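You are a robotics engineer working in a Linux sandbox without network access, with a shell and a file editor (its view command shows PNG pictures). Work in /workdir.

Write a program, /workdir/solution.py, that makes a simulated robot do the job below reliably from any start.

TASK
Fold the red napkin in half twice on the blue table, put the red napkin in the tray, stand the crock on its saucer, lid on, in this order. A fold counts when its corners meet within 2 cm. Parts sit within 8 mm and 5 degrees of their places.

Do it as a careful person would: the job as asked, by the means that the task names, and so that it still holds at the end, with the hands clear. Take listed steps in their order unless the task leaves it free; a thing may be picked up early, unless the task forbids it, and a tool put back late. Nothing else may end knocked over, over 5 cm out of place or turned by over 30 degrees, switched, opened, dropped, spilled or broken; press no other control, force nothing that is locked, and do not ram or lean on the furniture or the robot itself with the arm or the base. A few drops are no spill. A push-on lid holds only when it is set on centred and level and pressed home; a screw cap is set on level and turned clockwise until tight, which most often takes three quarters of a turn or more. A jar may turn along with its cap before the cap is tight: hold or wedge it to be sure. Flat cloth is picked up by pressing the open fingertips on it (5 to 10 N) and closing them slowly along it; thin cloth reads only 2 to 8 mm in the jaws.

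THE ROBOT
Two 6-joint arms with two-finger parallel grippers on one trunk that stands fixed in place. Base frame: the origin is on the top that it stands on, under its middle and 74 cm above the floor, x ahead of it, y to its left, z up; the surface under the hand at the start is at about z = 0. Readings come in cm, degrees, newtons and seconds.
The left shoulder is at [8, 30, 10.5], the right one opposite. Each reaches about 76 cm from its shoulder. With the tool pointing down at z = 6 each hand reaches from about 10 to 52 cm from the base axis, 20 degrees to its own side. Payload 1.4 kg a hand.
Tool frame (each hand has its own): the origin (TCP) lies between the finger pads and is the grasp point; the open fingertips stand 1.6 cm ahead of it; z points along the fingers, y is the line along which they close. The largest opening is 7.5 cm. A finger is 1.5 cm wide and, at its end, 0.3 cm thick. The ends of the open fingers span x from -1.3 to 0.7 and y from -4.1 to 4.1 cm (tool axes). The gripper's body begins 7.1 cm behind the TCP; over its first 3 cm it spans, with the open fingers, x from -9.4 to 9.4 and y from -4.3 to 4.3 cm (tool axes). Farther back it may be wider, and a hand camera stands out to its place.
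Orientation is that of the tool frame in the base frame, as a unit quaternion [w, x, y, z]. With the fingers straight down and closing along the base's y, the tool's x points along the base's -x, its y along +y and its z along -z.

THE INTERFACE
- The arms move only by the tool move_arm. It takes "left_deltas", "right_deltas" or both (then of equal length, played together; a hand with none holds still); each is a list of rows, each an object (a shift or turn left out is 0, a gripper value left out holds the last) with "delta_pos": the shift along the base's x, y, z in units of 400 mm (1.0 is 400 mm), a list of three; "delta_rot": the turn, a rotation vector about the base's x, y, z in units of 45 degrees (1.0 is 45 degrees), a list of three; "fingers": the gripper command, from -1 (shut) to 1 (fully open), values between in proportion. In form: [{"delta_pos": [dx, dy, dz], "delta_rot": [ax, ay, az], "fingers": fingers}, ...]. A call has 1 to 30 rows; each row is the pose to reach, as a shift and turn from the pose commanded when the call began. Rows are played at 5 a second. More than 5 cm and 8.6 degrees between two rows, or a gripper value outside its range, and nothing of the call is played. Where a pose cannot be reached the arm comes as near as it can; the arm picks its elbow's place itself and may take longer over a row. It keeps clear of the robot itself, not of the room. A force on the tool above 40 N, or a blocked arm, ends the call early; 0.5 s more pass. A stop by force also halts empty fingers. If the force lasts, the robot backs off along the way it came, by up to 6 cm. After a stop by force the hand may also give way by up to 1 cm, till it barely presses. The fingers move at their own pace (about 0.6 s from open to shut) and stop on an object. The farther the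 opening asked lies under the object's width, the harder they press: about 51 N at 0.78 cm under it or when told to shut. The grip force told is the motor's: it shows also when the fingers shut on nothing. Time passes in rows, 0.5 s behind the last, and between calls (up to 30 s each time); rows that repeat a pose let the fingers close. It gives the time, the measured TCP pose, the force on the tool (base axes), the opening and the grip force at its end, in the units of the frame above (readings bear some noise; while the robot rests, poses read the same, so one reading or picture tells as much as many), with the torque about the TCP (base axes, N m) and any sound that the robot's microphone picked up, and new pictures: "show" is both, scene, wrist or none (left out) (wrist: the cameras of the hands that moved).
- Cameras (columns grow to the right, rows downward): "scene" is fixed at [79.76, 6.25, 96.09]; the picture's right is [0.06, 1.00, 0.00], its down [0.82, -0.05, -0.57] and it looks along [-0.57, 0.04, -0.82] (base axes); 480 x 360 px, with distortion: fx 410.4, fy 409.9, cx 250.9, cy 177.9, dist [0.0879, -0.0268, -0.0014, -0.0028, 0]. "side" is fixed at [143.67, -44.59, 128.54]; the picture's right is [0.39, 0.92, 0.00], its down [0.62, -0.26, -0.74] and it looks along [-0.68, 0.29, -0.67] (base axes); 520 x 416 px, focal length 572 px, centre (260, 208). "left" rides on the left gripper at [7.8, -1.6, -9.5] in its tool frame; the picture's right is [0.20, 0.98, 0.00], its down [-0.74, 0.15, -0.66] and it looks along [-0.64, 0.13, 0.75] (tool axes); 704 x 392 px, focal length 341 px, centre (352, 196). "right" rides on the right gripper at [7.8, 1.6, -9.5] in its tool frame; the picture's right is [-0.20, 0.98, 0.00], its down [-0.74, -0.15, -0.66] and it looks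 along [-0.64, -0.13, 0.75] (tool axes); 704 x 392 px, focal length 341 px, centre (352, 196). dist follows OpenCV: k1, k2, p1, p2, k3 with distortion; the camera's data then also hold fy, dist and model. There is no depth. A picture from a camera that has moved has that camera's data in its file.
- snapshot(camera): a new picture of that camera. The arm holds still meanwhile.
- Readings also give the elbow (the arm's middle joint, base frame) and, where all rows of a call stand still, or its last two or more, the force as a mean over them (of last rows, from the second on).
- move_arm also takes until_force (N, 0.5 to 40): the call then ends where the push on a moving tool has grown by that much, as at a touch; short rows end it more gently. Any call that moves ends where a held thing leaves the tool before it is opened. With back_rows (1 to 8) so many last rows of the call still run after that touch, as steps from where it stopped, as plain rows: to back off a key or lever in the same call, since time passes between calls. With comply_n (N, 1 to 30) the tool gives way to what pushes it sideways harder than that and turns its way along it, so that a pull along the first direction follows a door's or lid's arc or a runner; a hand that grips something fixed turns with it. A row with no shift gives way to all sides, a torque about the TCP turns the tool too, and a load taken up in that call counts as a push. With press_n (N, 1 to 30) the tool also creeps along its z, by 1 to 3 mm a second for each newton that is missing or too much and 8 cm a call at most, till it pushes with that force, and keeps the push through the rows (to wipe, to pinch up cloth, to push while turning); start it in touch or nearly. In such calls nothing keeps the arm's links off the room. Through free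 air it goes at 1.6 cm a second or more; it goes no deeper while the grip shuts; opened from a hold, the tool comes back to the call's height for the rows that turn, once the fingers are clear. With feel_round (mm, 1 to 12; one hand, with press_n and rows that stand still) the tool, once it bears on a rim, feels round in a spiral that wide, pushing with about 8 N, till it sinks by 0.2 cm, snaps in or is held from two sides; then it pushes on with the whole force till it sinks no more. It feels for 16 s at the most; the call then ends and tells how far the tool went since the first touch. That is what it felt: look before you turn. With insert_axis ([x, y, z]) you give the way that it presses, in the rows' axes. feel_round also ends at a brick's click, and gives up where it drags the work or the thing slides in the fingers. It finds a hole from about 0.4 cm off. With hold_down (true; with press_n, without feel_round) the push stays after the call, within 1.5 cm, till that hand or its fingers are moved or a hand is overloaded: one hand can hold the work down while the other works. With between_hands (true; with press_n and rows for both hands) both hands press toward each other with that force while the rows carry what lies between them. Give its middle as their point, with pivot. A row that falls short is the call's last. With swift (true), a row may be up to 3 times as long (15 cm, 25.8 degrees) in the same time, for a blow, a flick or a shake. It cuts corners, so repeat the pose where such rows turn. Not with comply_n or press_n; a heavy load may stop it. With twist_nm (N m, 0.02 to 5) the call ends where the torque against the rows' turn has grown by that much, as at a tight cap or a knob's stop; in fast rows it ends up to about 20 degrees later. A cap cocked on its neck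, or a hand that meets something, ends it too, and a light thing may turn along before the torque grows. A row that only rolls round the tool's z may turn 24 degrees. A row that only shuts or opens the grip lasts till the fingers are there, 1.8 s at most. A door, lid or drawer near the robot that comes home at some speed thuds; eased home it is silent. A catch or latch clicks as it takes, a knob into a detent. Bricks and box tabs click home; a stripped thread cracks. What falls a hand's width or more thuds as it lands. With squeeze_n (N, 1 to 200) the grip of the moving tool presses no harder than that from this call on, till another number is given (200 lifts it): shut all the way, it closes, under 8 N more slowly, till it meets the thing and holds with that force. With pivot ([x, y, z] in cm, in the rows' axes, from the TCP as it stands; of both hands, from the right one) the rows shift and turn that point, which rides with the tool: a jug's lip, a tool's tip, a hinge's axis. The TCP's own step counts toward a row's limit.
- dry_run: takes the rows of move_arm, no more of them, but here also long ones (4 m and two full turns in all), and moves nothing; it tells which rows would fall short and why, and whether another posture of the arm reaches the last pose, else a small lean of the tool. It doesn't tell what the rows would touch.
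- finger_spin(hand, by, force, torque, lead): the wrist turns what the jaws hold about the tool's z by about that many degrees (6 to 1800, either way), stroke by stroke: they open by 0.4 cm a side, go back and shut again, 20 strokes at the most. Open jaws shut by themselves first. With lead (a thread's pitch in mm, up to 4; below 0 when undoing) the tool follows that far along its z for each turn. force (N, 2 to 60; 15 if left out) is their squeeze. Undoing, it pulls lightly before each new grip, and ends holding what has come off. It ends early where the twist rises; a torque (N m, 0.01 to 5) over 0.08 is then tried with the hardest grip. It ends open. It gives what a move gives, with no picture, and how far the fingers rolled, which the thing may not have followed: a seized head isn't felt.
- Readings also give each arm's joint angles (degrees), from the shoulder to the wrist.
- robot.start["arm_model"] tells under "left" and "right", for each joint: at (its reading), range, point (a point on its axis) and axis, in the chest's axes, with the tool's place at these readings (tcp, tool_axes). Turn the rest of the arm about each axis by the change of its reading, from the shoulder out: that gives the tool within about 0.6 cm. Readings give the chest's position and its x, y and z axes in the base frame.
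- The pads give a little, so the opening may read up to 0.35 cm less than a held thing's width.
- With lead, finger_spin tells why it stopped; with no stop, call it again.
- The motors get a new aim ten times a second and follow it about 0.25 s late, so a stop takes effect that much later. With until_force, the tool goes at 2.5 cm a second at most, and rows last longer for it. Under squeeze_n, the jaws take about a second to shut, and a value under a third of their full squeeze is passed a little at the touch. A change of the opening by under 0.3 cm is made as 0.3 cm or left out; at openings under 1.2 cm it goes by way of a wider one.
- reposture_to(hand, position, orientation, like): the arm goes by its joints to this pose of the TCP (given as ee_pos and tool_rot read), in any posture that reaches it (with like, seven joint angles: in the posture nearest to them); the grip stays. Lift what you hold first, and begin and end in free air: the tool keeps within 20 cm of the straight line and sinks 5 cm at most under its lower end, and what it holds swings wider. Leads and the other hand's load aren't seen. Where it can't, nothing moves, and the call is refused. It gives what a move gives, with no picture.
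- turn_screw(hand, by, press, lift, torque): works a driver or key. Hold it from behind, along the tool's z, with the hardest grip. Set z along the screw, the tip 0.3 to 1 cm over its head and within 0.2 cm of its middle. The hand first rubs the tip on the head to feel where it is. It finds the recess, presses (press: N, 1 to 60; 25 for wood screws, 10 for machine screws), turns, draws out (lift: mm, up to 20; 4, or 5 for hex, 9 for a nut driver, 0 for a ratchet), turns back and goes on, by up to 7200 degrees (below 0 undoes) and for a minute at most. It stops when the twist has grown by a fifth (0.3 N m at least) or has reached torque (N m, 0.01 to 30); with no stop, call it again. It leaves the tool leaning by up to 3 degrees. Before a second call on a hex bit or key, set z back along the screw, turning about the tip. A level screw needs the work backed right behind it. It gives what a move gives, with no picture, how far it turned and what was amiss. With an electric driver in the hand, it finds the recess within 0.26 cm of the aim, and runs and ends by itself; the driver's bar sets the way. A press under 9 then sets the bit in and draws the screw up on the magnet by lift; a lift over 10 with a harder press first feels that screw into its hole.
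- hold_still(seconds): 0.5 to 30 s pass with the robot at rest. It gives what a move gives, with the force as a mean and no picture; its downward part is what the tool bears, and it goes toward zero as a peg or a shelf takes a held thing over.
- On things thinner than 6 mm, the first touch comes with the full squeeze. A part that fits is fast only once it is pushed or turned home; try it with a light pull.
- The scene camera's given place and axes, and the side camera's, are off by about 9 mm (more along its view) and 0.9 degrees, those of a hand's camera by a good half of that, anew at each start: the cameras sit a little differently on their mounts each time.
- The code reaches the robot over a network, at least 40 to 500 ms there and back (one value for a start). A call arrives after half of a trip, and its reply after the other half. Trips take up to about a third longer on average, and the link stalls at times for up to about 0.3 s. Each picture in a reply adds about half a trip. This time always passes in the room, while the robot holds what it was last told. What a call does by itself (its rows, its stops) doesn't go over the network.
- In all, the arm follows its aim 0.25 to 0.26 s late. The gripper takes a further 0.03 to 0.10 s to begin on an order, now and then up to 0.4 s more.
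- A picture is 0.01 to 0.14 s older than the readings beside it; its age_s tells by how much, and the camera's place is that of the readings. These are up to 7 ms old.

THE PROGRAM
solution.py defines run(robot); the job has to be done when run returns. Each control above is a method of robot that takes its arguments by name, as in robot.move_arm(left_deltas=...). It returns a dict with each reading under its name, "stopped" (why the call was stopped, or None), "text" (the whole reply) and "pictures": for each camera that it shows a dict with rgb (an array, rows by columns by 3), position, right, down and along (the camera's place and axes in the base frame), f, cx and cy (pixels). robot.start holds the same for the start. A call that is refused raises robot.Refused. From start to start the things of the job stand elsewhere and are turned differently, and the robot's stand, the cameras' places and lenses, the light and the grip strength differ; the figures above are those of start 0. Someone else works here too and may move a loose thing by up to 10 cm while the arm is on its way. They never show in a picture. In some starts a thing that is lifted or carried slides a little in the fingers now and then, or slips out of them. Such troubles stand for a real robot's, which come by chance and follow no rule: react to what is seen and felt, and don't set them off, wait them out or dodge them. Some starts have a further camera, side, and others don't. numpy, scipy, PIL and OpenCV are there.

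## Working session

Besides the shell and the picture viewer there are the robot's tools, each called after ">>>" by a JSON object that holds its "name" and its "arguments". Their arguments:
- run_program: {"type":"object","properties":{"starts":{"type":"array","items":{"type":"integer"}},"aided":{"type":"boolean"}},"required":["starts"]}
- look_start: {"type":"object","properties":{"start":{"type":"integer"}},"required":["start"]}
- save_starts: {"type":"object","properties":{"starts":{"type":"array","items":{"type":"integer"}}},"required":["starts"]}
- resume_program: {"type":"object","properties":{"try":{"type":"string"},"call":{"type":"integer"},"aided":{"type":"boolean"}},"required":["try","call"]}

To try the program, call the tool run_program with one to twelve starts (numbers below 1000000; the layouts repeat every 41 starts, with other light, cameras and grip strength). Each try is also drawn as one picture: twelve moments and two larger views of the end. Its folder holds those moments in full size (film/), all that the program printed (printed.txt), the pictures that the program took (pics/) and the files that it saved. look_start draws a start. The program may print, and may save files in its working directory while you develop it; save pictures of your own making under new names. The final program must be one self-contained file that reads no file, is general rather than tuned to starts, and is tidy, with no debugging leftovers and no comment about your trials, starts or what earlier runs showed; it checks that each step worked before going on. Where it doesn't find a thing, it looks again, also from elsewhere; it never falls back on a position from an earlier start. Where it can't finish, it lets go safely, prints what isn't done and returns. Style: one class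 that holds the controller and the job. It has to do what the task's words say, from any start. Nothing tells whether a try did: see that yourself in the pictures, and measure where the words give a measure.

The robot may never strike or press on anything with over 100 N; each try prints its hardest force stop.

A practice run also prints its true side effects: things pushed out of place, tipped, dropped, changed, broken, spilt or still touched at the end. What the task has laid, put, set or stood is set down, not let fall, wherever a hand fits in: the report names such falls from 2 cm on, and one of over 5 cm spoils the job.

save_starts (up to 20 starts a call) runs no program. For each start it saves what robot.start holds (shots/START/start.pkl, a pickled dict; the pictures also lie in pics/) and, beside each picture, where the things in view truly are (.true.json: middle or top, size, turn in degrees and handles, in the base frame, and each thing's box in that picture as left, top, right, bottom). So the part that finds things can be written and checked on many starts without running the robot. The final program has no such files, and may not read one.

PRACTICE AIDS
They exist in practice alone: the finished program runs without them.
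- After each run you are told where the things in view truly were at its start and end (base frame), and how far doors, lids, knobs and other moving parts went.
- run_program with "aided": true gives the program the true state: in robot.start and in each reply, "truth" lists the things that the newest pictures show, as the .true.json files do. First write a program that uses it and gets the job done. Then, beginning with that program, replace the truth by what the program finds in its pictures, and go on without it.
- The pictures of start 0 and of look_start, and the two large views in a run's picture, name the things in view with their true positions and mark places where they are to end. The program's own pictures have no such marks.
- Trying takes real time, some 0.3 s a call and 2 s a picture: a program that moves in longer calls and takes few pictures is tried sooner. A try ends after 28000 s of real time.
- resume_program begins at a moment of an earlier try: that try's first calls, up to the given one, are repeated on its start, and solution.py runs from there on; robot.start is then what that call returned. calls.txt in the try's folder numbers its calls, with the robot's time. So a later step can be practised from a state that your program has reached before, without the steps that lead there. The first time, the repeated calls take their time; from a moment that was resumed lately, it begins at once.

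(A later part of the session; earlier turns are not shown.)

```bash
cd /workdir && cat dev/p1_geom.py dev/p2_vision.py dev/p3_cloth.py
```

```text
import math
from collections import namedtuple

import cv2
import numpy as np
from scipy import ndimage, optimize, spatial
from scipy.spatial.transform import Rotation

HANDS = ("left", "right")
OTHER = {"left": "right", "right": "left"}
MIRROR = {"left": np.ones(6), "right": np.array([-1.0, 1, 1, 1, -1, -1])}
UP = np.array([0.0, 0.0, 1.0])
DOWN = np.diag([-1.0, 1.0, -1.0])
BASE = {"left": np.array([6.0, 30.0]), "right": np.array([6.0, -30.0])}
# Balls that cover the gripper, its camera and its fingers (tool frame: x, y, z, radius).
GRIPPER = np.array([[-4.4, 0, -16.6, 5.5], [-4.4, 0, -10, 5.5], [3, 0, -12, 3], [9, 0, -11.5, 3],
                    [-2, 0, -4.5, 4.5], [0, 0, 0, 1.6]])
APART = 5.5  # least gap between the two arms
POLE = np.array([[0, 0, z, 5.0] for z in range(0, 80, 8)])


def vec(*a):
    return np.array(a, float)


def unit(v):
    v = np.asarray(v, float)
    return v / max(np.linalg.norm(v), 1e-9)


def turn(axis, degrees):
    return Rotation.from_rotvec(unit(axis) * math.radians(degrees)).as_matrix()


def rotvec(R):
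    return Rotation.from_matrix(R).as_rotvec(degrees=True)


def from_quat(q):
    return Rotation.from_quat([q[1], q[2], q[3], q[0]]).as_matrix()


def to_quat(R):
    q = Rotation.from_matrix(R).as_quat()
    return [float(q[3]), float(q[0]), float(q[1]), float(q[2])]


def heading(v):
    return math.degrees(math.atan2(v[1], v[0]))


def wrap(a, period=360.0):
    return (a + period / 2) % period - period / 2


def tool(yaw, lean=0.0, toward=None):
    """Tool frame turned by yaw about the vertical, its fingers leaning toward a heading."""
    toward = math.radians(yaw if toward is None else toward)
    return turn([math.sin(toward), -math.cos(toward), 0], lean) @ turn(UP, yaw) @ DOWN


def dipped(R, low):
    """The tool tilted so that its finger toward a level vector is the lower one, by as many degrees as that is long."""
    return turn(np.cross(UP, R[:, 1]), low[:2] @ R[:2, 1]) @ R


def aligned(x, z):
    """The tool frame with this x whose fingers point as nearly as can be along z."""
    x = unit(x)
    z = unit(z - (z @ x) * x)
    return np.column_stack([x, np.cross(z, x), z])


def joints(hand, p, R):
    """Base, shoulder, elbow, wrist pitch, wrist yaw and roll angles of a tool pose; out of reach, the arm is straight."""
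    x, z = R[:, 0], R[:, 2]
    w = p - 4.4 * x - 16.63 * z
    az = math.atan2(w[1] - BASE[hand][1], w[0] - BASE[hand][0])
    rad, lat = vec(math.cos(az), math.sin(az), 0), vec(-math.sin(az), math.cos(az), 0)
    pitch = math.atan2(z @ rad, z[2]) % (2 * math.pi)
    r = math.hypot(*(w[:2] - BASE[hand])) - 2.0 - 7.4 * math.sin(pitch)
    h = w[2] - 10.5 - 7.4 * math.cos(pitch)
    bend = math.acos(max(-1.0, min(1.0, (r * r + h * h - 26.4 ** 2 - 25.22 ** 2) / (2 * 26.4 * 25.22))))
    shoulder = math.atan2(r, h) - math.atan2(25.22 * math.sin(bend), 26.4 + 25.22 * math.cos(bend))
    elbow = bend + math.radians(13.76)
    x0 = math.cos(pitch) * rad - math.sin(pitch) * UP
    roll = math.atan2(x @ np.cross(z, x0), x @ x0)
    return np.degrees([az, shoulder, elbow, pitch - shoulder - elbow, math.asin(np.clip(z @ lat, -1, 1)), roll])


def forward(hand, q):
    """Tool pose at the angles that joints() gives."""
    az, shoulder, elbow, wrist, side, roll = np.radians(q)
    rad, lat = vec(math.cos(az), math.sin(az), 0), vec(-math.sin(az), math.cos(az), 0)
    link = lambda a: math.sin(a) * rad + math.cos(a) * UP
    pitch = shoulder + elbow + wrist
    w = vec(*BASE[hand], 10.5) + 2 * rad + 26.4 * link(shoulder)
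    w = w + 25.22 * link(shoulder + elbow - math.radians(13.76)) + 7.4 * link(pitch)
    z = math.cos(side) * link(pitch) + math.sin(side) * lat
    x0 = link(pitch + math.pi / 2)
    x = math.cos(roll) * x0 + math.sin(roll) * np.cross(z, x0)
    return w + 4.4 * x + 16.63 * z, np.column_stack([x, np.cross(z, x), z])


def slack(q):
    """Degrees between joint angles and their nearest limit."""
    return min(140 - abs(q[0]), q[1] + 35, 112 - q[1], q[2] - 30, 170 - q[2],
               87 - abs(q[3]), 85 - abs(q[4]), 117 - abs(q[5]))


def body(hand, q):
    """The arm as balls: rows of x, y, z and radius."""
    az, shoulder, elbow = np.radians(q[:3])
    rad = vec(math.cos(az), math.sin(az), 0)
    link = lambda a: math.sin(a) * rad + math.cos(a) * UP
    s = vec(*BASE[hand], 10.5) + 2 * rad
    e = s + 26.4 * link(shoulder)
    w = e + 25.22 * link(shoulder + elbow - math.radians(13.76))
    p, R = forward(hand, q)
    arm = [s, (s + e) / 2, e, (2 * e + w) / 3, (e + 2 * w) / 3, w]
    return np.vstack([np.c_[arm, np.full(6, 5.5)], np.c_[p + GRIPPER[:, :3] @ R.T, GRIPPER[:, 3]]])


def gap(a, b):
    """Least distance between two sets of balls."""
    return (np.linalg.norm(a[:, None, :3] - b[None, :, :3], axis=2) - a[:, None, 3] - b[None, :, 3]).min()


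def unhindered(hand, q):
    """Whether the arm, in this posture, keeps off its own base and the robot's pole."""
    balls = body(hand, q)
    return gap(balls[7:], np.vstack([balls[:2], [*BASE[hand], 4, 5]])) > 0.6 and gap(balls[2:], POLE) > 3.5


# ---------------------------------------------------------------- cameras and colours

CAMERA_AT = {"left": vec(7.83, -1.6, -9.5), "right": vec(7.83, 1.6, -9.5)}
CAMERA_AXES = {"left": np.array([[0.203, 0.979, 0], [-0.739, 0.153, -0.656], [-0.642, 0.133, 0.755]]),
               "right": np.array([[-0.203, 0.979, 0], [-0.739, -0.153, -0.656], [-0.642, -0.133, 0.755]])}
HAND_LENS = {"f": 340.7, "fy": 340.7, "cx": 352.0, "cy": 196.0, "dist": None}
FINGER = np.array([[0.6, 0, 1.7], [0.6, 0.4, 1.7], [-0.7, 0, 1.7], [0.6, 2.9, -5.9], [0.6, 0, -7.1],
                   [0.6, 2.9, -7.1], [-7, 0, -7.1], [-7, 2.9, -7.1]])


def project(view, points):
    """Pixels and depths of points."""
    d = (np.asarray(points, float) - view["at"]) @ view["axes"].T
    depth = d[..., 2]
    x, y = d[..., 0] / np.maximum(depth, 0.5), d[..., 1] / np.maximum(depth, 0.5)
    if view["dist"] is not None:
        k1, k2, p1, p2, k3 = view["dist"]
        r2 = np.minimum(x * x + y * y, 1.5)
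        k = 1 + r2 * (k1 + r2 * (k2 + r2 * k3))
        x, y = x * k + 2 * p1 * x * y + p2 * (r2 + 2 * x * x), y * k + p1 * (r2 + 2 * y * y) + 2 * p2 * x * y
    return np.stack([view["cx"] + view["f"] * x, view["cy"] + view["fy"] * y], -1), depth


def sample(image, uv, fill=0):
    uv = np.clip(np.asarray(uv, np.float32) - 0.5, -9, 9999)
    if uv.ndim == 2:
        return sample(image, uv[None] + 0.5, fill)[0]
    return cv2.remap(image, uv[..., 0], uv[..., 1], cv2.INTER_LINEAR, borderValue=(fill,) * 4)


def plane(origin, step, shape, z):
    """Points of a level grid; rows run along x and columns along y."""
    i, j = np.indices(shape)
    return np.dstack([origin[0] + i * step, origin[1] + j * step, np.full(shape, float(z))])


def unhidden(at, axes, width, margin):
    """Pixels of a hand camera (placed in the tool frame) that the fingers leave free."""
    free = np.ones((392, 704), np.uint8)
    for side in (-1, 1):
        uv = project(dict(HAND_LENS, at=at, axes=axes), (FINGER + [0, width / 2, 0]) * [1, side, 1])[0]
        cv2.fillConvexPoly(free, cv2.convexHull(uv.astype(np.int32)), 0)
    free[335:, 150:570] = 0
    return cv2.erode(free, np.ones((2 * margin + 1,) * 2, np.uint8))


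def log_colours(rgb):
    """Log red/green, log blue/green and log brightness."""
    log = np.log(cv2.GaussianBlur(rgb.astype(np.float32), (0, 0), 0.6) + 4)
    return np.dstack([log[..., 0] - log[..., 1], log[..., 2] - log[..., 1], log[..., 1]])


def blueness(colour):
    return colour[..., 1] - colour[..., 0]


def bluest(colours):
    """The colour of the bluest large part of a picture."""
    coarse = colours[::3, ::3]
    lit = coarse[coarse[..., 2] >= min(4.0, np.median(coarse[..., 2]))]
    return np.median(lit[blueness(lit) > np.percentile(blueness(lit), 95) - 0.15], axis=0)


def step_up(x, lo, hi):
    return np.clip((x - lo) / (hi - lo), 0, 1)


def materials(t):
    """How much each pixel looks like each material, by its log colour less the table's."""
    a, b, light = t[..., 0], t[..., 1], t[..., 2]
    redness, warmth = a + 1.3 * b, a - b
    lit = step_up(light, -1.5, -1.1)
    return {"table": step_up(-warmth, -0.22, -0.12) * step_up(light, -0.9, -0.6),
            "clay": step_up(a, 0.45, 0.58) * step_up(-b, 0.28, 0.38) * step_up(-redness, -0.45, -0.3) * lit,
            "rust": step_up(a, 0.32, 0.45) * step_up(-b, 0.15, 0.25) * step_up(-redness, -0.5, -0.35) * lit,
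            "wood": step_up(-b, 0.3, 0.4) * step_up(a, 0.24, 0.3) * step_up(-a, -0.6, -0.5) * step_up(light, -0.8, -0.5),
            "cream": step_up(-b, 0.08, 0.15) * step_up(b, -0.42, -0.35) * step_up(-a, -0.36, -0.3) * step_up(light, -0.1, 0.15),
            "glaze": step_up(-b, 0.15, 0.22) * step_up(b, -0.48, -0.4) * step_up(-a, -0.42, -0.35) * lit,
            "red": step_up(redness, 0.25, 0.45) * step_up(a, 0.45, 0.6) * step_up(light + a, -1.1, -0.7)}


# ---------------------------------------------------------------- the tray and the crockery

SIZES = {"saucer": (7.0, 1.6), "lid": (5.4, 4.0), "crock": (5.3, 6.5)}  # radius and height
RIMS = {"saucer": (7.0, 1.5), "lid": (5.4, 1.2), "crock": (4.75, 6.5)}  # the same of the edge that is measured
# Of a grasp: how far aside and how high it lies, its depth past the TCP, the opening before and the least after it.
GRASPS = {"crock": (5.0, 5.3, 0.3, 3.2, 0.1), "lid": (0.0, 3.4, 0.7, 5.0, 0.8)}
WELL, SEAT = 0.5, 5.7  # height of the crock's foot on the saucer, and of the lid's foot over the crock's
TRAY = (12.5, 2.0)  # mean half side and height of its rim
STUFF = {"saucer": "cream", "lid": "clay", "crock": "glaze", "tray": "wood"}  # what lies inside that edge
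MAP_ORIGIN, MAP_STEP, MAP_SHAPE = (-12.0, -100.0), 0.5, (200, 400)


def ring(middle, radius, z=0.0):
    a = np.linspace(0, 2 * np.pi, 48, endpoint=False)
    return np.c_[middle[0] + radius * np.cos(a), middle[1] + radius * np.sin(a), np.full(48, z)]


def outline(name, place):
    """Points round a thing's rim; place is its foot's x, y and z or, of the tray, x, y, turn and excess length."""
    if name in RIMS:
        return ring(place, RIMS[name][0], place[2] + RIMS[name][1])
    s = np.linspace(-0.85, 0.85, 16)
    one = np.ones(16)
    rim = np.vstack([np.c_[one, s], np.c_[-s, one], np.c_[-one, -s], np.c_[s, -one]])
    rim = rim * (TRAY[0] + vec(1, -1) * place[3])
    return np.c_[rim, np.full(64, TRAY[1])] @ turn(UP, place[2]).T + vec(place[0], place[1], 0)


def overhead(view, kinds, z):
    """Material maps of a picture, drawn on the level at height z; zero where it shows nothing."""
    points = plane(MAP_ORIGIN, MAP_STEP, MAP_SHAPE, z)
    uv, depth = project(view, points)
    steep = (view["at"][2] - z) / np.linalg.norm(points - view["at"], axis=2)
    seen = sample(view["free"].astype(np.float32), uv) * (depth > 3) * (steep > 0.35)
    return [(sample(view["is"][k], uv) * seen).astype(np.float32) for k in kinds]


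def band(image, inner, outer):
    r = np.hypot(*(np.indices((41, 41)) - 20.0)) * MAP_STEP
    kernel = ((r >= inner) & (r <= outer)).astype(np.float32)
    return cv2.filter2D(image, -1, kernel / kernel.sum(), borderType=cv2.BORDER_CONSTANT)


def likeness(view, name):
    """Map of how well the picture shows the thing at each place, from 0 to 1."""
    if name == "crock":
        glaze, rust, table = overhead(view, ("glaze", "rust", "table"), 6.3)
        fit = np.clip(band(glaze - table - rust, 0, 4), 0, 1) * np.minimum(1, 3 * band(rust, 4.4, 6.2))
        return np.clip(fit, 0, 1) * np.clip(2.5 * band(table, 6.5, 8.5), 0, 1)
    if name == "napkin":
        red, table = overhead(view, ("red", "table"), 2)
        return np.clip(4 * band(red, 0, 6), 0, 1) * np.clip(1 - band(table, 0, 4), 0, 1)
    stuff, table = overhead(view, (STUFF[name], "table"), 1.5)
    if name == "tray":
        return np.clip(band(stuff - 2 * table, 0, 10), 0, 1)
    r = RIMS[name][0]
    return np.clip(band(stuff - table, 0, r - 0.5), 0, 1) * np.clip(1.3 * band(table - stuff, r + 0.8, r + 2.5), 0, 1)


def spot(views, name, taken=()):
    """Where the pictures best agree on a thing, or None."""
    maps = [likeness(v, name) for v in views]
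    xy = plane(MAP_ORIGIN, MAP_STEP, MAP_SHAPE, 0)[..., :2]
    total = cv2.GaussianBlur(sum(cv2.dilate(m, np.ones((7, 7))) ** 2 for m in maps), (0, 0), 3)
    for place, radius in taken:
        total[np.linalg.norm(xy - place[:2], axis=2) < radius] = 0
    peak = xy[np.unravel_index(total.argmax(), total.shape)]
    weight = sum(m ** 3 for m in maps) * (np.linalg.norm(xy - peak, axis=2) < (8 if name == "tray" else 4))
    if total.max() < 0.15 or weight.sum() <= 0:
        return None
    place = (xy * weight[..., None]).sum((0, 1)) / weight.sum()
    return tray_turn(views, place) if name == "tray" else vec(*place, 0)


def tray_turn(views, near):
    """The tray's middle and turn, from a rough middle."""
    evidence = sum(w - t for w, t in (overhead(v, ("wood", "table"), 1.5) for v in views))
    i, j = np.round((near - MAP_ORIGIN) / MAP_STEP).astype(int)
    patch = np.tanh(np.pad(evidence, 50)[i:i + 101, j:j + 101])
    grid = (np.indices((69, 69)) - 34.0).transpose(1, 2, 0) * MAP_STEP
    best = (-np.inf,)
    for angle in range(-45, 45, 3):
        inside = np.abs(grid @ turn(UP, angle)[:2, :2]).max(2) < TRAY[0]
        fit = cv2.matchTemplate(patch, inside.astype(np.float32), cv2.TM_CCORR)
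        shift = np.array(np.unravel_index(fit.argmax(), fit.shape)) - 16
        best = max(best, (fit.max(), *(MAP_ORIGIN + (np.array([i, j]) + shift) * MAP_STEP), angle))
    return vec(*best[1:], 0)


def rim_edges(view, name, place, reach):
    """Rim points that the picture shows: their indices, pixels and normals."""
    rim = outline(name, place)
    uv, depth = project(view, rim)
    along = project(view, rim + 0.01 * (np.roll(rim, -1, 0) - np.roll(rim, 1, 0)))[0] - uv
    if name == "tray":
        along = project(view, rim + 0.01 * np.repeat(rim[1::16] - rim[::16], 16, axis=0))[0] - uv
    normal = np.c_[-along[:, 1], along[:, 0]] / (np.linalg.norm(along, axis=1)[:, None] + 1e-9)
    offsets = np.arange(-reach - 4, reach + 4.1, 0.5)
    line = uv[:, None] + normal[:, None] * offsets[:, None]
    warm, free = sample(view["warm"], line), sample(view["free"], line)
    stuff, table = sample(view["is"][STUFF[name]], line), sample(view["is"]["table"], line)
    inner = np.maximum(stuff[:, 2:-14], stuff[:, 5:-11])
    outer = np.maximum(table[:, 16:], warm[:, 16:] < -2)
    if name == "lid":
        outer = np.maximum(outer, sample(view["is"]["glaze"], line)[:, 16:])
    if name == "crock":
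        warm, rust = -60 * sample(view["tints"][..., 0], line), sample(view["is"]["rust"], line)
        outer = np.maximum(rust[:, 10:-6], rust[:, 12:-4])
    drop = (warm[:, 6:-10] - warm[:, 10:-6]) * (inner > 0.4) * (outer > 0.4) * free[:, 16:] * free[:, :-16]
    rows = np.arange(len(rim))
    k = np.clip(drop.argmax(1), 1, drop.shape[1] - 2)
    a, m, b = drop[rows, k - 1], drop[rows, k], drop[rows, k + 1]
    found = uv + normal * (offsets[8 + k] + 0.5 * np.clip(0.5 * (a - b) / (a - 2 * m + b - 1e-6), -0.5, 0.5))[:, None]
    # On the near side the wall under the rim would be taken for it.
    outward = rim - vec(place[0], place[1], rim[0, 2])
    sight = view["at"] - rim
    facing = (outward * sight).sum(1) / np.linalg.norm(outward, axis=1) / sight[:, 2]
    limit = 0.3 if name == "tray" else 1.5
    good = (m > 7) & (depth > 4) & (facing < limit) & (sight[:, 2] > 0.4 * np.linalg.norm(sight, axis=1))
    return rows[good], found[good], normal[good]


def measure(views, name, place):
    """A thing's place fitted to its rim in the pictures, from a rough one; None if it is not there."""
    place = np.array(place, float)
    free = 3 if name == "tray" else 2

    def misfit(x):
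        rim = outline(name, np.r_[x, place[free:]])
        return np.concatenate([((project(v, rim[k])[0] - uv) * normal).sum(1) for v, k, uv, normal in seen])
    for reach in (22, 10, 5):
        seen = [(v, *rim_edges(v, name, place, reach)) for v in views]
        if sum(len(s[1]) for s in seen) < 12:
            return None
        fit = optimize.least_squares(misfit, place[:free], loss="cauchy", f_scale=reach / 4)
        place[:free] = fit.x
    snug = np.concatenate([s[1] for s in seen])[np.abs(fit.fun) < 2.5]
    return place if len(set(snug)) >= 14 else None


def fingertips(view):
    """Pixels of the two open fingertips in a hand picture, where they stand out."""
    grey = cv2.GaussianBlur(view["rgb"].max(2), (0, 0), 0.8).astype(np.float32)
    camera = dict(HAND_LENS, at=CAMERA_AT[view["name"]], axes=CAMERA_AXES[view["name"]])
    found = {}
    for side in (-1, 1):
        u, v = project(camera, tip_point(side, view["width"]))[0].astype(int)
        patch = grey[v - 42:v + 75, u - 55:u + 55]
        dark = np.percentile(patch[-25:], 15)
        level = min(dark + 28, (dark + np.percentile(patch[:40], 30)) / 2)
        count, labels = cv2.connectedComponents((patch < level).astype(np.uint8))
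        if not labels[-1].any() or level < dark + 14:
            continue
        rows, cols = np.nonzero(labels == np.bincount(labels[-1][labels[-1] > 0]).argmax())
        top = rows.min()
        if top > 2 and (rows == top + 6).sum() < 18 and 10 < (rows == top + 25).sum() < 42:
            found[side] = vec(cols[rows < top + 3].mean() + u - 54.5, top + v - 42)
    return found


def tip_point(side, width):
    return vec(0.5, side * (width / 2 + 0.22), 1.63)


# ---------------------------------------------------------------- the napkin

SIDE = 31.4
CELL, CELLS = 0.25, 320  # the grid on which the napkin is mapped
FAR, NEAR = (0, 3), (1, 2)  # the left and the right corner of a side
CHECK = SIDE / 13  # from one stripe of its pattern to the next
Shape = namedtuple("Shape", "cells red rim area")  # the napkin as it lies, seen from above
Grip = namedtuple("Grip", "point turn way")  # where and how the fingers are set down, and the way into the cloth


def table_top(views):
    """The coarse map of how far each point lies inside the blue table's edge."""
    votes = sum(overhead(v, ("table",), 0)[0] * (1 if v["name"] in HANDS else 0.2) for v in views)
    blue = cv2.morphologyEx((votes > 0.9).astype(np.uint8), cv2.MORPH_OPEN, np.ones((9, 9), np.uint8))
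    count, labels, stats, _ = cv2.connectedComponentsWithStats(blue)
    cells = np.argwhere(labels == 1 + stats[1:, cv2.CC_STAT_AREA].argmax())[:, ::-1]
    top = cv2.fillConvexPoly(np.zeros_like(blue), cv2.convexHull(cells.astype(np.int32)), 1)
    return cv2.distanceTransform(top, cv2.DIST_L2, 3) * MAP_STEP - 1


def distance_to(name, place, xy):
    """Level distance from points to a rigid thing; negative inside it."""
    if name in RIMS:
        return np.linalg.norm(xy - place[:2], axis=-1) - SIZES[name][0]
    local = np.abs((xy - place[:2]) @ turn(UP, place[2])[:2, :2]) - TRAY[0] - vec(1, -1) * place[3]
    return np.linalg.norm(np.maximum(local, 0), axis=-1) + np.minimum(local.max(-1), 0)


def cloth_evidence(view, points, hidden):
    """For a grid of points: how well the picture shows them as napkin, how well as bare table, and how red."""
    uv, depth = project(view, points)
    sight = view["at"] - points
    far = np.linalg.norm(sight, axis=2)
    t = sample(view["tints"], uv)
    seen = (sample(view["free"], uv) > 0) & (depth > 3) & (sight[..., 2] > 0.45 * far)
    for x, y, z, radius in hidden:
        along = np.clip(((vec(x, y, z) - points) * sight).sum(2) / far ** 2, 0, 1)
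        seen &= np.linalg.norm(points + along[..., None] * sight - vec(x, y, z), axis=2) > radius
    warmth = t[..., 0] - t[..., 1]
    red = (sample(view["is"]["red"], uv) > 0.5) & seen
    red = cv2.morphologyEx(red.astype(np.uint8), cv2.MORPH_OPEN, np.ones((2, 2), np.uint8))
    near_red = cv2.distanceTransform(1 - red, cv2.DIST_L2, 3) * CELL < 1.9
    cloth = seen & ((red > 0) | near_red & (warmth > 0.2) & (t[..., 1] > -0.36) & (t[..., 2] > -1.5))
    bare = seen & ~cloth & (t[..., 2] > -1.0)
    quality = view["f"] / far * (sight[..., 2] / far) ** 2
    return np.array([quality * cloth, quality * bare, t[..., 0]])


def silhouette(cloth, bare):
    """Mask of the largest patch where the evidence speaks for the napkin."""
    square = np.ones((3, 3), np.uint8)
    mask = cv2.morphologyEx((cloth > bare).astype(np.uint8), cv2.MORPH_CLOSE, square)
    mask = cv2.morphologyEx(ndimage.binary_fill_holes(mask).astype(np.uint8), cv2.MORPH_OPEN, square)
    count, labels, stats, _ = cv2.connectedComponentsWithStats(cv2.dilate(mask, square))
    return mask * (labels == 1 + stats[1:, cv2.CC_STAT_AREA].argmax()) if count > 1 else mask


def shape_of(xy, mask, red):
    contours = cv2.findContours(mask, cv2.RETR_EXTERNAL, cv2.CHAIN_APPROX_NONE)[0]
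    return Shape(xy[mask > 0], red[mask > 0], xy[0, 0] + CELL * np.vstack(contours)[:, 0, ::-1], mask.sum() * CELL ** 2)


def pointed(shape):
    """How far each point of the outline juts out: 0 on a straight edge and 1 at a square corner."""
    around = spatial.cKDTree(shape.cells).query_ball_point(shape.rim, 4.0, return_length=True) * CELL ** 2
    return np.clip(2 - around / (4 * math.pi), 0, 1)


def inward(shape, point):
    """The way from a point of the outline into the cloth."""
    return unit(shape.cells[np.linalg.norm(shape.cells - point, axis=1) < 5].mean(0) - point)


def nearest(points, point):
    return points[np.linalg.norm(points - point, axis=1).argmin()]


def corners(shape, ahead):
    """Corners of the four straight sides that fit the outline: far left, near left, near right, far right."""
    rim = shape.rim
    box = cv2.boxPoints(cv2.minAreaRect(rim.astype(np.float32))).astype(float)
    for reach in (2.5, 1.2, 0.7):
        lines = []
        for a, b in zip(box, np.roll(box, -1, 0)):
            along = unit(b - a)
            s, off = (rim - a) @ along, (rim - a) @ (-along[1], along[0])
            used = (s > 1) & (s < np.linalg.norm(b - a) - 1) & (np.abs(off) < reach)
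            if used.sum() > 12:
                fit = cv2.fitLine(rim[used].astype(np.float32), cv2.DIST_L1, 0, 0.01, 0.01)[:, 0].astype(float)
                if abs(fit[:2] @ along) > 0.95:
                    along, a = fit[:2], fit[2:]
            normal = vec(-along[1], along[0])
            normal *= np.sign(normal @ (a - box.mean(0)))
            lines.append([*normal, normal @ a + CELL / 2])
        lines = np.array(lines)
        box = np.array([np.linalg.lstsq(lines[[k - 1, k], :2], lines[[k - 1, k], 2], rcond=None)[0] for k in range(4)])
    box = box[np.argsort([heading(c - box.mean(0)) for c in box])]
    return np.roll(box, -np.argmax([unit(box[k] - box[(k + 1) % 4]) @ ahead[:2] for k in range(4)]), 0)


def sides(box):
    """Lengths of the left, near, right and far side."""
    return np.linalg.norm(box - np.roll(box, -1, 0), axis=1)


def blunt(shape, box):
    """How far the cloth falls short of each corner."""
    return np.array([np.linalg.norm(nearest(shape.rim, c) - c) for c in box])


def ragged(rim, box):
    """How far points of the outline stray from the four sides."""
    polygon = box.astype(np.float32)
    return np.percentile([abs(cv2.pointPolygonTest(polygon, (float(x), float(y)), True)) for x, y in rim], 98)


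def stripes(shape, box, k, toward):
    """How far the first stripe of the top layer's pattern lies inside the side from corner k toward another, near corner k."""
    along, inner = square_to(box[[toward, k]], box.mean(0) - box[k])
    s, d = ((shape.cells - box[k]) @ np.transpose([along, inner])).T
    weight = (np.abs(s - 5.5) < 3.5) * np.maximum(1 - np.abs(d - 1.2 - CHECK) / CHECK, 0)
    wave = weight * (shape.red - weight @ shape.red / max(weight.sum(), 1)) @ np.exp(2j * np.pi * d / CHECK)
    return np.angle(wave) / (2 * np.pi) * CHECK


def pattern(shape, box, k):
    """The same for both sides that meet at a corner."""
    return vec(stripes(shape, box, k, k ^ 1), stripes(shape, box, k, 3 - k))


def drift(before, after, point):
    """How well the pattern round a point is found again in a later picture, and how far it has shifted."""
    def patch(view, half):
        return sample(view["is"]["red"].astype(np.float32), project(view, plane(point - half, 0.1, (20 * half + 1,) * 2, 0.3))[0])
    fit = cv2.matchTemplate(patch(after, 10), patch(before, 5), cv2.TM_CCOEFF_NORMED)
    return fit.max(), 0.1 * np.array(np.unravel_index(fit.argmax(), fit.shape)) - 5


def bezier(points, count):
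    s = np.linspace(0, 1, count)[:, None]
    return sum(math.comb(3, k) * s ** k * (1 - s) ** (3 - k) * p for k, p in enumerate(points))


def diagonal(box, k):
    """The way from a corner into the cloth."""
    return unit(unit(box[k - 1] - box[k]) + unit(box[(k + 1) % 4] - box[k]))


def border(box):
    """Points along the four sides."""
    return np.linspace(box, np.roll(box, -1, 0), 8, endpoint=False).reshape(-1, 2)


def square_to(ends, way):
    """The direction of the side between two corners, and the one square to it that is nearest a way."""
    along = unit(ends[0] - ends[1])
    return np.array([along, unit(way - (way @ along) * along)])
```

>>> {"name": "run_program", "arguments": {"starts": [1804,1806,1807,1809,1813,1815,1817,1819,1825,1826,1831,1834], "aided": true}}

```text
start 1804: the program ran to its end; ended at 441 s after 320 calls; force stops 0; side effects: none; picture: runs/026_start1804/film.png
truly, at the start (base frame, cm): red napkin middle [37.9, 9.1, 2.0], its own corners [[44.2, 6.7, 0.1], [40.2, 15.4, 0.1], [29.0, 13.9, 0.2], [40.5, 4.3, 2.8]], 18% lying open; blue table top [19.5, 10.0, 0.0], turned 90.0 degrees; tray tray top [38.0, 45.0, 0.6], turned 90.0 degrees; saucer middle [38.6, -16.1, 0.8], turned 8.0 degrees; soup crock middle [27.6, -35.5, 3.3], turned 54.0 degrees; crock lid middle [14.9, -9.9, 2.0], turned -35.0 degrees; tray middle [38.0, 45.0, 1.1], turned 90.0 degrees
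truly, at the end (base frame, cm): red napkin middle [22.9, 13.1, 1.2], its own corners [[23.4, 3.2, 1.4], [16.3, 2.5, 1.3], [22.8, 27.5, 4.1], [22.0, 24.8, 3.1]], 28% lying open; blue table top [19.5, 10.0, 0.0], turned 90.0 degrees; tray tray top [38.0, 45.0, 0.6], turned 90.0 degrees; saucer middle [38.6, -16.1, 0.8], turned 8.0 degrees; soup crock middle [27.6, -35.5, 3.3], turned 54.0 degrees; crock lid middle [14.9, -9.9, 2.0], turned -35.0 degrees; tray middle [38.0, 45.0, 1.1], turned 90.0 degrees

start 1806: the program ran to its end; ended at 429 s after 318 calls; force stops 0; side effects: none; picture: runs/026_start1806/film.png
truly, at the start (base frame, cm): red napkin middle [26.7, 14.2, 2.0], its own corners [[33.9, 12.5, 1.0], [28.5, 19.7, 0.1], [17.6, 17.6, 0.1], [30.0, 8.6, 0.7]], 18% lying open; blue table top [14.5, 10.0, 0.0], turned 90.0 degrees; tray tray top [33.0, 45.0, 0.6], turned 90.0 degrees; saucer middle [38.4, -15.5, 0.8], turned 77.0 degrees; soup crock middle [30.6, -33.6, 3.3], turned 150.0 degrees; crock lid middle [13.8, -12.3, 2.0], turned -91.0 degrees; tray middle [33.0, 45.0, 1.1], turned 90.0 degrees
truly, at the end (base frame, cm): red napkin middle [31.9, 43.5, 1.0], its own corners [[39.4, 37.2, 0.7], [37.8, 34.0, 0.7], [37.8, 35.5, 1.1], [37.0, 34.5, 0.8]], 27% lying open; blue table top [14.5, 10.0, 0.0], turned 90.0 degrees; tray tray top [33.0, 45.0, 0.6], turned 90.0 degrees; saucer middle [38.4, -15.5, 0.8], turned 77.0 degrees; soup crock middle [30.6, -33.6, 3.3], turned 150.0 degrees; crock lid middle [13.8, -12.3, 2.0], turned -91.0 degrees; tray middle [33.0, 45.0, 1.1], turned 90.0 degrees

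start 1807: the program ran to its end; ended at 440 s after 322 calls; force stops 0; side effects: none; picture: runs/026_start1807/film.png
truly, at the start (base frame, cm): red napkin middle [27.0, 7.0, 2.0], its own corners [[31.6, 2.1, 0.3], [31.0, 10.8, 0.1], [20.2, 15.2, 0.1], [25.7, 4.0, 5.0]], 19% lying open; blue table top [14.5, 5.0, 0.0], turned 90.0 degrees; tray tray top [33.0, 40.0, 0.6], turned 90.0 degrees; saucer middle [41.0, -21.2, 0.8], turned -86.0 degrees; soup crock middle [23.4, -40.0, 3.3], turned 66.0 degrees; crock lid middle [20.0, -14.6, 2.0], turned 133.0 degrees; tray middle [33.0, 40.0, 1.1], turned 90.0 degrees
truly, at the end (base frame, cm): red napkin middle [21.9, 11.4, 0.6], its own corners [[21.8, 27.9, 0.1], [35.5, 11.8, 0.1], [19.7, -9.8, 2.8], [32.3, 12.2, 0.1]], 40% lying open; blue table top [14.5, 5.0, 0.0], turned 90.0 degrees; tray tray top [33.0, 40.0, 0.6], turned 90.0 degrees; saucer middle [41.0, -21.2, 0.8], turned -86.0 degrees; soup crock middle [23.4, -40.0, 3.3], turned 66.0 degrees; crock lid middle [20.0, -14.6, 2.0], turned 133.0 degrees; tray middle [33.0, 40.0, 1.1], turned 90.0 degrees

start 1809: the program ran to its end; ended at 471 s after 330 calls; force stops 0; side effects: none; picture: runs/026_start1809/film.png
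truly, at the start (base frame, cm): red napkin middle [26.1, 16.1, 2.2], its own corners [[32.9, 12.7, 0.1], [28.5, 21.2, 0.1], [17.0, 20.6, 0.1], [26.4, 9.6, 0.5]], 19% lying open; blue table top [19.5, 15.0, 0.0], turned 90.0 degrees; tray tray top [38.0, 50.0, 0.6], turned 90.0 degrees; saucer middle [46.5, -22.5, 0.8], turned 110.0 degrees; soup crock middle [24.8, -24.3, 3.3], turned 168.0 degrees; crock lid middle [15.5, -9.5, 2.0], turned -3.0 degrees; tray middle [38.0, 50.0, 1.1], turned 90.0 degrees
truly, at the end (base frame, cm): red napkin middle [37.0, 44.2, 1.5], its own corners [[42.1, 38.3, 3.8], [42.5, 38.6, 2.4], [44.7, 39.2, 1.2], [41.9, 39.3, 4.1]], 23% lying open; blue table top [19.5, 15.0, 0.0], turned 90.0 degrees; tray tray top [38.0, 50.0, 0.6], turned 90.0 degrees; saucer middle [46.5, -22.5, 0.8], turned 110.0 degrees; soup crock middle [24.8, -24.3, 3.3], turned 168.0 degrees; crock lid middle [15.5, -9.5, 2.0], turned -3.0 degrees; tray middle [38.0, 50.0, 1.1], turned 90.0 degrees

start 1813: the program ran to its end; ended at 453 s after 316 calls; force stops 0; side effects: none; picture: runs/026_start1813/film.png
truly, at the start (base frame, cm): red napkin middle [28.8, 6.2, 2.5], its own corners [[34.9, 3.1, 0.1], [31.0, 11.3, 0.1], [20.3, 11.7, 0.1], [30.8, 0.3, 2.5]], 17% lying open; blue table top [19.5, 0.0, 0.0], turned 90.0 degrees; tray tray top [38.0, 35.0, 0.6], turned 90.0 degrees; saucer middle [45.0, -30.6, 0.8], turned 159.0 degrees; soup crock middle [22.5, -43.8, 3.3], turned -8.0 degrees; crock lid middle [12.5, -11.4, 2.0], turned 81.0 degrees; tray middle [38.0, 35.0, 1.1], turned 90.0 degrees
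truly, at the end (base frame, cm): red napkin middle [27.5, -2.7, 0.3], its own corners [[36.7, -20.8, 0.1], [42.2, 9.2, 0.8], [27.2, 11.7, 0.7], [24.7, -13.6, 1.6]], 68% lying open; blue table top [19.5, 0.0, 0.0], turned 90.0 degrees; tray tray top [38.0, 35.0, 0.6], turned 90.0 degrees; saucer middle [45.0, -30.6, 0.8], turned 159.0 degrees; soup crock middle [22.5, -43.8, 3.3], turned -8.0 degrees; crock lid middle [12.5, -11.4, 2.0], turned 81.0 degrees; tray middle [38.0, 35.0, 1.1], turned 90.0 degrees

start 1815: the program ran to its end; ended at 436 s after 314 calls; force stops 0; side effects: none; picture: runs/026_start1815/film.png
truly, at the start (base frame, cm): red napkin middle [35.2, 2.9, 1.9], its own corners [[43.6, 0.9, 0.2], [38.9, 8.4, 0.1], [27.0, 9.9, 0.1], [36.2, -3.7, 0.1]], 19% lying open; blue table top [19.5, 0.0, 0.0], turned 90.0 degrees; tray tray top [38.0, 35.0, 0.6], turned 90.0 degrees; saucer middle [43.8, -29.4, 0.8], turned 123.0 degrees; soup crock middle [23.9, -35.6, 3.3], turned -11.0 degrees; crock lid middle [13.5, -5.7, 2.0], turned 173.0 degrees; tray middle [38.0, 35.0, 1.1], turned 90.0 degrees
truly, at the end (base frame, cm): red napkin middle [25.2, -2.4, 0.6], its own corners [[30.4, -10.0, 0.1], [24.1, 14.1, 2.7], [28.5, 1.6, 0.1], [24.2, -23.2, 0.1]], 55% lying open; blue table top [19.5, 0.0, 0.0], turned 90.0 degrees; tray tray top [38.0, 35.0, 0.6], turned 90.0 degrees; saucer middle [43.8, -29.4, 0.8], turned 123.0 degrees; soup crock middle [23.9, -35.6, 3.3], turned -11.0 degrees; crock lid middle [13.5, -5.7, 2.0], turned 173.0 degrees; tray middle [38.0, 35.0, 1.1], turned 90.0 degrees

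start 1817: the program ran to its end; ended at 432 s after 321 calls; force stops 0; side effects: none; picture: runs/026_start1817/film.png
truly, at the start (base frame, cm): red napkin middle [33.0, 18.3, 2.1], its own corners [[40.5, 15.8, 0.1], [35.8, 22.6, 0.1], [25.2, 24.5, 0.1], [34.9, 10.7, 0.1]], 19% lying open; blue table top [19.5, 15.0, 0.0], turned 90.0 degrees; tray tray top [38.0, 50.0, 0.6], turned 90.0 degrees; saucer middle [42.8, -11.9, 0.8], turned -134.0 degrees; soup crock middle [22.8, -19.0, 3.3], turned 174.0 degrees; crock lid middle [14.5, 5.0, 2.0], turned 46.0 degrees; tray middle [38.0, 50.0, 1.1], turned 90.0 degrees
truly, at the end (base frame, cm): red napkin middle [23.7, 12.5, 1.1], its own corners [[13.5, 12.3, 0.4], [25.1, 26.4, 1.4], [32.8, 13.4, 0.5], [23.9, -7.6, 0.1]], 39% lying open; blue table top [19.5, 15.0, 0.0], turned 90.0 degrees; tray tray top [38.0, 50.0, 0.6], turned 90.0 degrees; saucer middle [42.8, -11.9, 0.8], turned -134.0 degrees; soup crock middle [29.6, -16.9, 3.3], turned 170.0 degrees; crock lid middle [14.5, 5.0, 2.0], turned 46.0 degrees; tray middle [38.0, 50.0, 1.1], turned 90.0 degrees

start 1819: the program ran to its end; ended at 451 s after 262 calls; force stops 0; side effects: none; picture: runs/026_start1819/film.png
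truly, at the start (base frame, cm): red napkin middle [29.5, 4.7, 2.0], its own corners [[34.8, 1.0, 0.1], [33.4, 8.8, 0.1], [23.7, 11.8, 0.1], [29.2, -1.9, 1.8]], 18% lying open; blue table top [14.5, 5.0, 0.0], turned 90.0 degrees; tray tray top [33.0, 40.0, 0.6], turned 90.0 degrees; saucer middle [36.5, -38.7, 0.8], turned 142.0 degrees; soup crock middle [17.7, -37.1, 3.3], turned -5.0 degrees; crock lid middle [14.5, -14.2, 2.0], turned -135.0 degrees; tray middle [33.0, 40.0, 1.1], turned 90.0 degrees
truly, at the end (base frame, cm): red napkin middle [18.5, 8.1, 0.9], its own corners [[24.7, 9.3, 0.1], [23.0, 18.8, 0.1], [32.6, 11.5, 0.1], [15.7, -12.1, 2.7]], 45% lying open; blue table top [14.5, 5.0, 0.0], turned 90.0 degrees; tray tray top [33.0, 40.0, 0.6], turned 90.0 degrees; saucer middle [36.5, -38.7, 0.8], turned 142.0 degrees; soup crock middle [17.7, -37.1, 3.3], turned -5.0 degrees; crock lid middle [14.5, -14.2, 2.0], turned -135.0 degrees; tray middle [33.0, 40.0, 1.1], turned 90.0 degrees

start 1825: the program ran to its end; ended at 438 s after 292 calls; force stops 0; side effects: none; picture: runs/026_start1825/film.png
truly, at the start (base frame, cm): red napkin middle [19.9, -4.8, 1.6], its own corners [[28.1, -6.6, 0.1], [23.7, 2.0, 0.1], [10.6, 1.2, 0.1], [14.1, -19.4, 0.1]], 29% lying open; blue table top [14.5, -5.0, 0.0], turned 90.0 degrees; tray tray top [33.0, 30.0, 0.6], turned 90.0 degrees; saucer middle [39.3, -32.7, 0.8], turned -8.0 degrees; soup crock middle [14.2, -44.3, 3.3], turned -106.0 degrees; crock lid middle [21.0, -21.2, 2.0], turned 97.0 degrees; tray middle [33.0, 30.0, 1.1], turned 90.0 degrees
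truly, at the end (base frame, cm): red napkin middle [21.8, 2.3, 0.3], its own corners [[19.4, -19.0, 3.4], [35.7, 3.1, 0.2], [17.1, 19.3, 0.1], [31.9, 4.7, 1.3]], 48% lying open; blue table top [14.5, -5.0, 0.0], turned 90.0 degrees; tray tray top [33.0, 30.0, 0.6], turned 90.0 degrees; saucer middle [39.3, -32.7, 0.8], turned -8.0 degrees; soup crock middle [14.2, -44.3, 3.3], turned -106.0 degrees; crock lid middle [21.0, -21.2, 2.0], turned 97.0 degrees; tray middle [33.0, 30.0, 1.1], turned 90.0 degrees

start 1826: the program ran to its end; ended at 455 s after 293 calls; force stops 0; side effects: none; picture: runs/026_start1826/film.png
truly, at the start (base frame, cm): red napkin middle [23.5, 9.1, 2.2], its own corners [[31.4, 7.3, 0.2], [25.5, 14.6, 0.1], [14.1, 13.6, 0.1], [24.4, 2.9, 0.9]], 18% lying open; blue table top [14.5, 5.0, 0.0], turned 90.0 degrees; tray tray top [33.0, 40.0, 0.6], turned 90.0 degrees; saucer middle [41.3, -17.7, 0.8], turned -14.0 degrees; soup crock middle [36.2, -35.7, 3.3], turned -10.0 degrees; crock lid middle [12.6, -13.8, 2.0], turned -51.0 degrees; tray middle [33.0, 40.0, 1.1], turned 90.0 degrees
truly, at the end (base frame, cm): red napkin middle [34.0, 35.3, 1.5], its own corners [[41.3, 29.2, 1.3], [42.7, 30.4, 1.5], [44.5, 36.6, 0.7], [42.4, 29.8, 2.0]], 24% lying open; blue table top [14.5, 5.0, 0.0], turned 90.0 degrees; tray tray top [33.0, 40.0, 0.6], turned 90.0 degrees; saucer middle [41.3, -17.7, 0.8], turned -14.0 degrees; soup crock middle [36.2, -35.7, 3.3], turned -10.0 degrees; crock lid middle [12.6, -13.8, 2.0], turned -51.0 degrees; tray middle [33.0, 40.0, 1.1], turned 90.0 degrees

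start 1831: the program ran to its end; ended at 425 s after 276 calls; force stops 0; side effects: none; picture: runs/026_start1831/film.png
truly, at the start (base frame, cm): red napkin middle [21.6, 6.6, 1.8], its own corners [[29.5, 5.2, 0.8], [23.6, 12.5, 0.1], [11.5, 9.8, 0.1], [13.8, -6.8, 1.1]], 28% lying open; blue table top [14.5, 5.0, 0.0], turned 90.0 degrees; tray tray top [33.0, 40.0, 0.6], turned 90.0 degrees; saucer middle [41.7, -25.2, 0.8], turned -36.0 degrees; soup crock middle [17.5, -39.3, 3.3], turned -168.0 degrees; crock lid middle [13.4, -12.1, 2.0], turned -25.0 degrees; tray middle [33.0, 40.0, 1.1], turned 90.0 degrees
truly, at the end (base frame, cm): red napkin middle [26.3, 10.3, 0.2], its own corners [[34.5, 27.9, 0.1], [32.4, 22.0, 0.2], [26.9, -7.8, 0.4], [38.2, -2.0, 1.3]], 61% lying open; blue table top [14.5, 5.0, 0.0], turned 90.0 degrees; tray tray top [33.0, 40.0, 0.6], turned 90.0 degrees; saucer middle [41.7, -25.2, 0.8], turned -36.0 degrees; soup crock middle [17.5, -39.3, 3.3], turned -168.0 degrees; crock lid middle [13.4, -12.1, 2.0], turned -25.0 degrees; tray middle [33.0, 40.0, 1.1], turned 90.0 degrees

start 1834: the program ran to its end; ended at 443 s after 306 calls; force stops 0; side effects: none; picture: runs/026_start1834/film.png
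truly, at the start (base frame, cm): red napkin middle [33.1, 2.7, 2.1], its own corners [[38.0, -2.6, 0.3], [37.7, 7.2, 0.1], [24.5, 11.0, 0.1], [32.5, -3.3, 2.1]], 18% lying open; blue table top [19.5, 0.0, 0.0], turned 90.0 degrees; tray tray top [38.0, 35.0, 0.6], turned 90.0 degrees; saucer middle [44.9, -42.3, 0.8], turned -14.0 degrees; soup crock middle [28.9, -38.1, 3.3], turned 97.0 degrees; crock lid middle [11.5, -14.4, 2.0], turned -26.0 degrees; tray middle [38.0, 35.0, 1.1], turned 90.0 degrees
truly, at the end (base frame, cm): red napkin middle [34.0, 7.4, 1.5], its own corners [[40.5, 9.1, 0.5], [27.1, 16.6, 2.2], [39.1, 1.8, 0.1], [34.1, -10.1, 0.3]], 30% lying open; blue table top [19.5, 0.0, 0.0], turned 90.0 degrees; tray tray top [38.0, 35.0, 0.6], turned 90.0 degrees; saucer middle [44.9, -42.3, 0.8], turned -14.0 degrees; soup crock middle [28.8, -38.4, 3.3], turned 95.0 degrees; crock lid middle [11.5, -14.4, 2.0], turned -26.0 degrees; tray middle [38.0, 35.0, 1.1], turned 90.0 degrees
```

```bash
cd /workdir && for d in runs/026_*; do echo "== $d"; grep -E "variant|NEAT|FOLD1|FOLD2|TRAY|Unfinished|Error|AGAIN|WATCH" $d/log.txt | cut -c1-170; done
```

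```text
== runs/026_start1804
[114 164s] variant edge 5.0 55
[167 232s]  NEAT yes (2.0, 30.1) [[0.6, 1.0], [0.2, -0.4]]
[167 232s] FOLD1 (2.0, 30.1)
[206 278s]  NEAT yes (2.0, 2.5) [[0.7, 0.0]]
[206 278s] FOLD2 (2.0, 2.5)
[236 318s]  NEAT no (4.1, 5.5) [[0.8, -0.0]]
[236 318s] Unfinished('truly bad')
== runs/026_start1806
[139 204s] variant edge 5.0 55
[191 277s]  NEAT yes (1.8, 30.3) [[-0.1, 0.4], [0.4, 0.5]]
[191 277s] FOLD1 (1.8, 30.3)
[231 325s]  NEAT no (1.5, 1.6) [[1.0, 0.4]]
[231 325s] FOLD2 (1.5, 1.6)
[270 380s] Unfinished('the napkin did not get into the tray')
[280 391s] Unfinished('the napkin could not be pinched')
[290 401s] Unfinished('the napkin could not be pinched')
[300 411s] Unfinished('the napkin could not be pinched')
[310 420s] Unfinished('the napkin could not be pinched')
== runs/026_start1807
[118 165s] variant edge 5.0 55
[166 226s]  NEAT yes (0.8, 30.0) [[-0.1, 0.4], [0.4, 0.5]]
[166 226s] FOLD1 (0.8, 30.0)
[207 273s]  NEAT no (0.6, 2.3) [[0.4, 0.3]]
[207 273s] FOLD2 (0.6, 2.3)
[250 327s]  NEAT no (1.0, 1.2) [[1.0, -0.0]]
[250 327s] TRAY (1.0, 1.2) [33.1, 39.3, 0.9] [33.0, 40.0, 1.1]
== runs/026_start1809
[203 308s] variant edge 5.0 55
[255 381s]  NEAT no (1.3, 29.8) [[-0.1, 0.8], [-0.1, 0.7]]
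[255 381s] FOLD1 (1.3, 29.8)
[291 422s]  NEAT yes (1.0, 1.4) [[0.4, 0.0]]
[291 422s] FOLD2 (1.0, 1.4)
[322 461s] Unfinished('the napkin did not get into the tray')
== runs/026_start1813
[110 167s] variant edge 5.0 55
[185 273s]  NEAT yes (0.7, 30.8) [[-0.1, 0.2], [0.2, 0.6]]
[185 273s] FOLD1 (0.7, 30.8)
[221 316s]  NEAT no (1.3, 2.7) [[1.1, -0.2]]
[221 316s] FOLD2 (1.3, 2.7)
[262 368s]  NEAT no (1.9, 2.9) [[1.2, -0.5]]
[262 368s] TRAY (1.9, 2.9) [38.4, 36.4, 1.0] [38.0, 35.0, 1.1]
== runs/026_start1815
[120 177s] variant edge 5.0 55
[199 282s]  NEAT yes (1.0, 31.0) [[-0.1, 0.7], [0.6, 0.5]]
[199 282s] FOLD1 (1.0, 31.0)
[237 328s]  NEAT no (0.9, 2.4) [[0.9, -0.1]]
[237 328s] FOLD2 (0.9, 2.4)
[276 378s]  NEAT no (1.9, 3.2) [[1.5, -0.3]]
[276 378s] TRAY (1.9, 3.2) [37.4, 32.1, 1.0] [38.0, 35.0, 1.1]
== runs/026_start1817
[24 24s]  WATCH {'crock': array([ 29.52, -16.99,   0.  ])}
[127 183s] variant edge 5.0 55
[197 274s]  NEAT no (1.9, 29.7) [[0.0, 0.8], [0.2, 1.4]]
[197 274s] FOLD1 (1.9, 29.7)
[234 319s]  NEAT yes (1.4, 1.6) [[1.0, 0.0]]
[234 319s] FOLD2 (1.4, 1.6)
[274 368s] Unfinished('the napkin did not get into the tray')
== runs/026_start1819
[118 217s] variant edge 5.0 55
[167 299s]  NEAT yes (2.1, 30.7) [[0.0, 0.5], [0.2, 1.4]]
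[167 299s] FOLD1 (2.1, 30.7)
[205 355s]  NEAT yes (8.8, 8.8) [[0.0, 0.2]]
[205 355s] Unfinished('truly bad')
== runs/026_start1825
[137 220s] Unfinished('a hand did not get to the napkin')
[167 256s] variant edge 5.0 55
[234 351s]  NEAT no (8.3, 30.9) [[1.1, -0.2], [0.0, 1.4]]
[234 351s] Unfinished('truly bad')
== runs/026_start1826
[125 210s] variant edge 5.0 55
[191 306s]  NEAT yes (2.0, 30.3) [[0.6, 0.7], [-0.1, -0.3]]
[191 306s] FOLD1 (2.0, 30.3)
[231 360s]  NEAT yes (1.6, 2.1) [[0.4, 0.1]]
[231 360s] FOLD2 (1.6, 2.1)
[282 439s] Unfinished('the napkin did not get into the tray')
== runs/026_start1831
[141 210s] variant edge 5.0 55
[205 298s]  NEAT no (10.4, 34.1) [[-0.0, 1.0], [1.2, 1.4]]
[205 298s] Unfinished('truly bad')
== runs/026_start1834
[160 240s] variant edge 5.0 55
[210 312s]  NEAT yes (0.8, 30.5) [[0.5, -0.0], [-0.1, -0.2]]
[210 312s] FOLD1 (0.8, 30.5)
[245 354s]  NEAT yes (0.9, 1.2) [[0.2, 0.6]]
[245 354s] FOLD2 (0.9, 1.2)
[281 406s] Unfinished('the napkin did not get into the tray')
```

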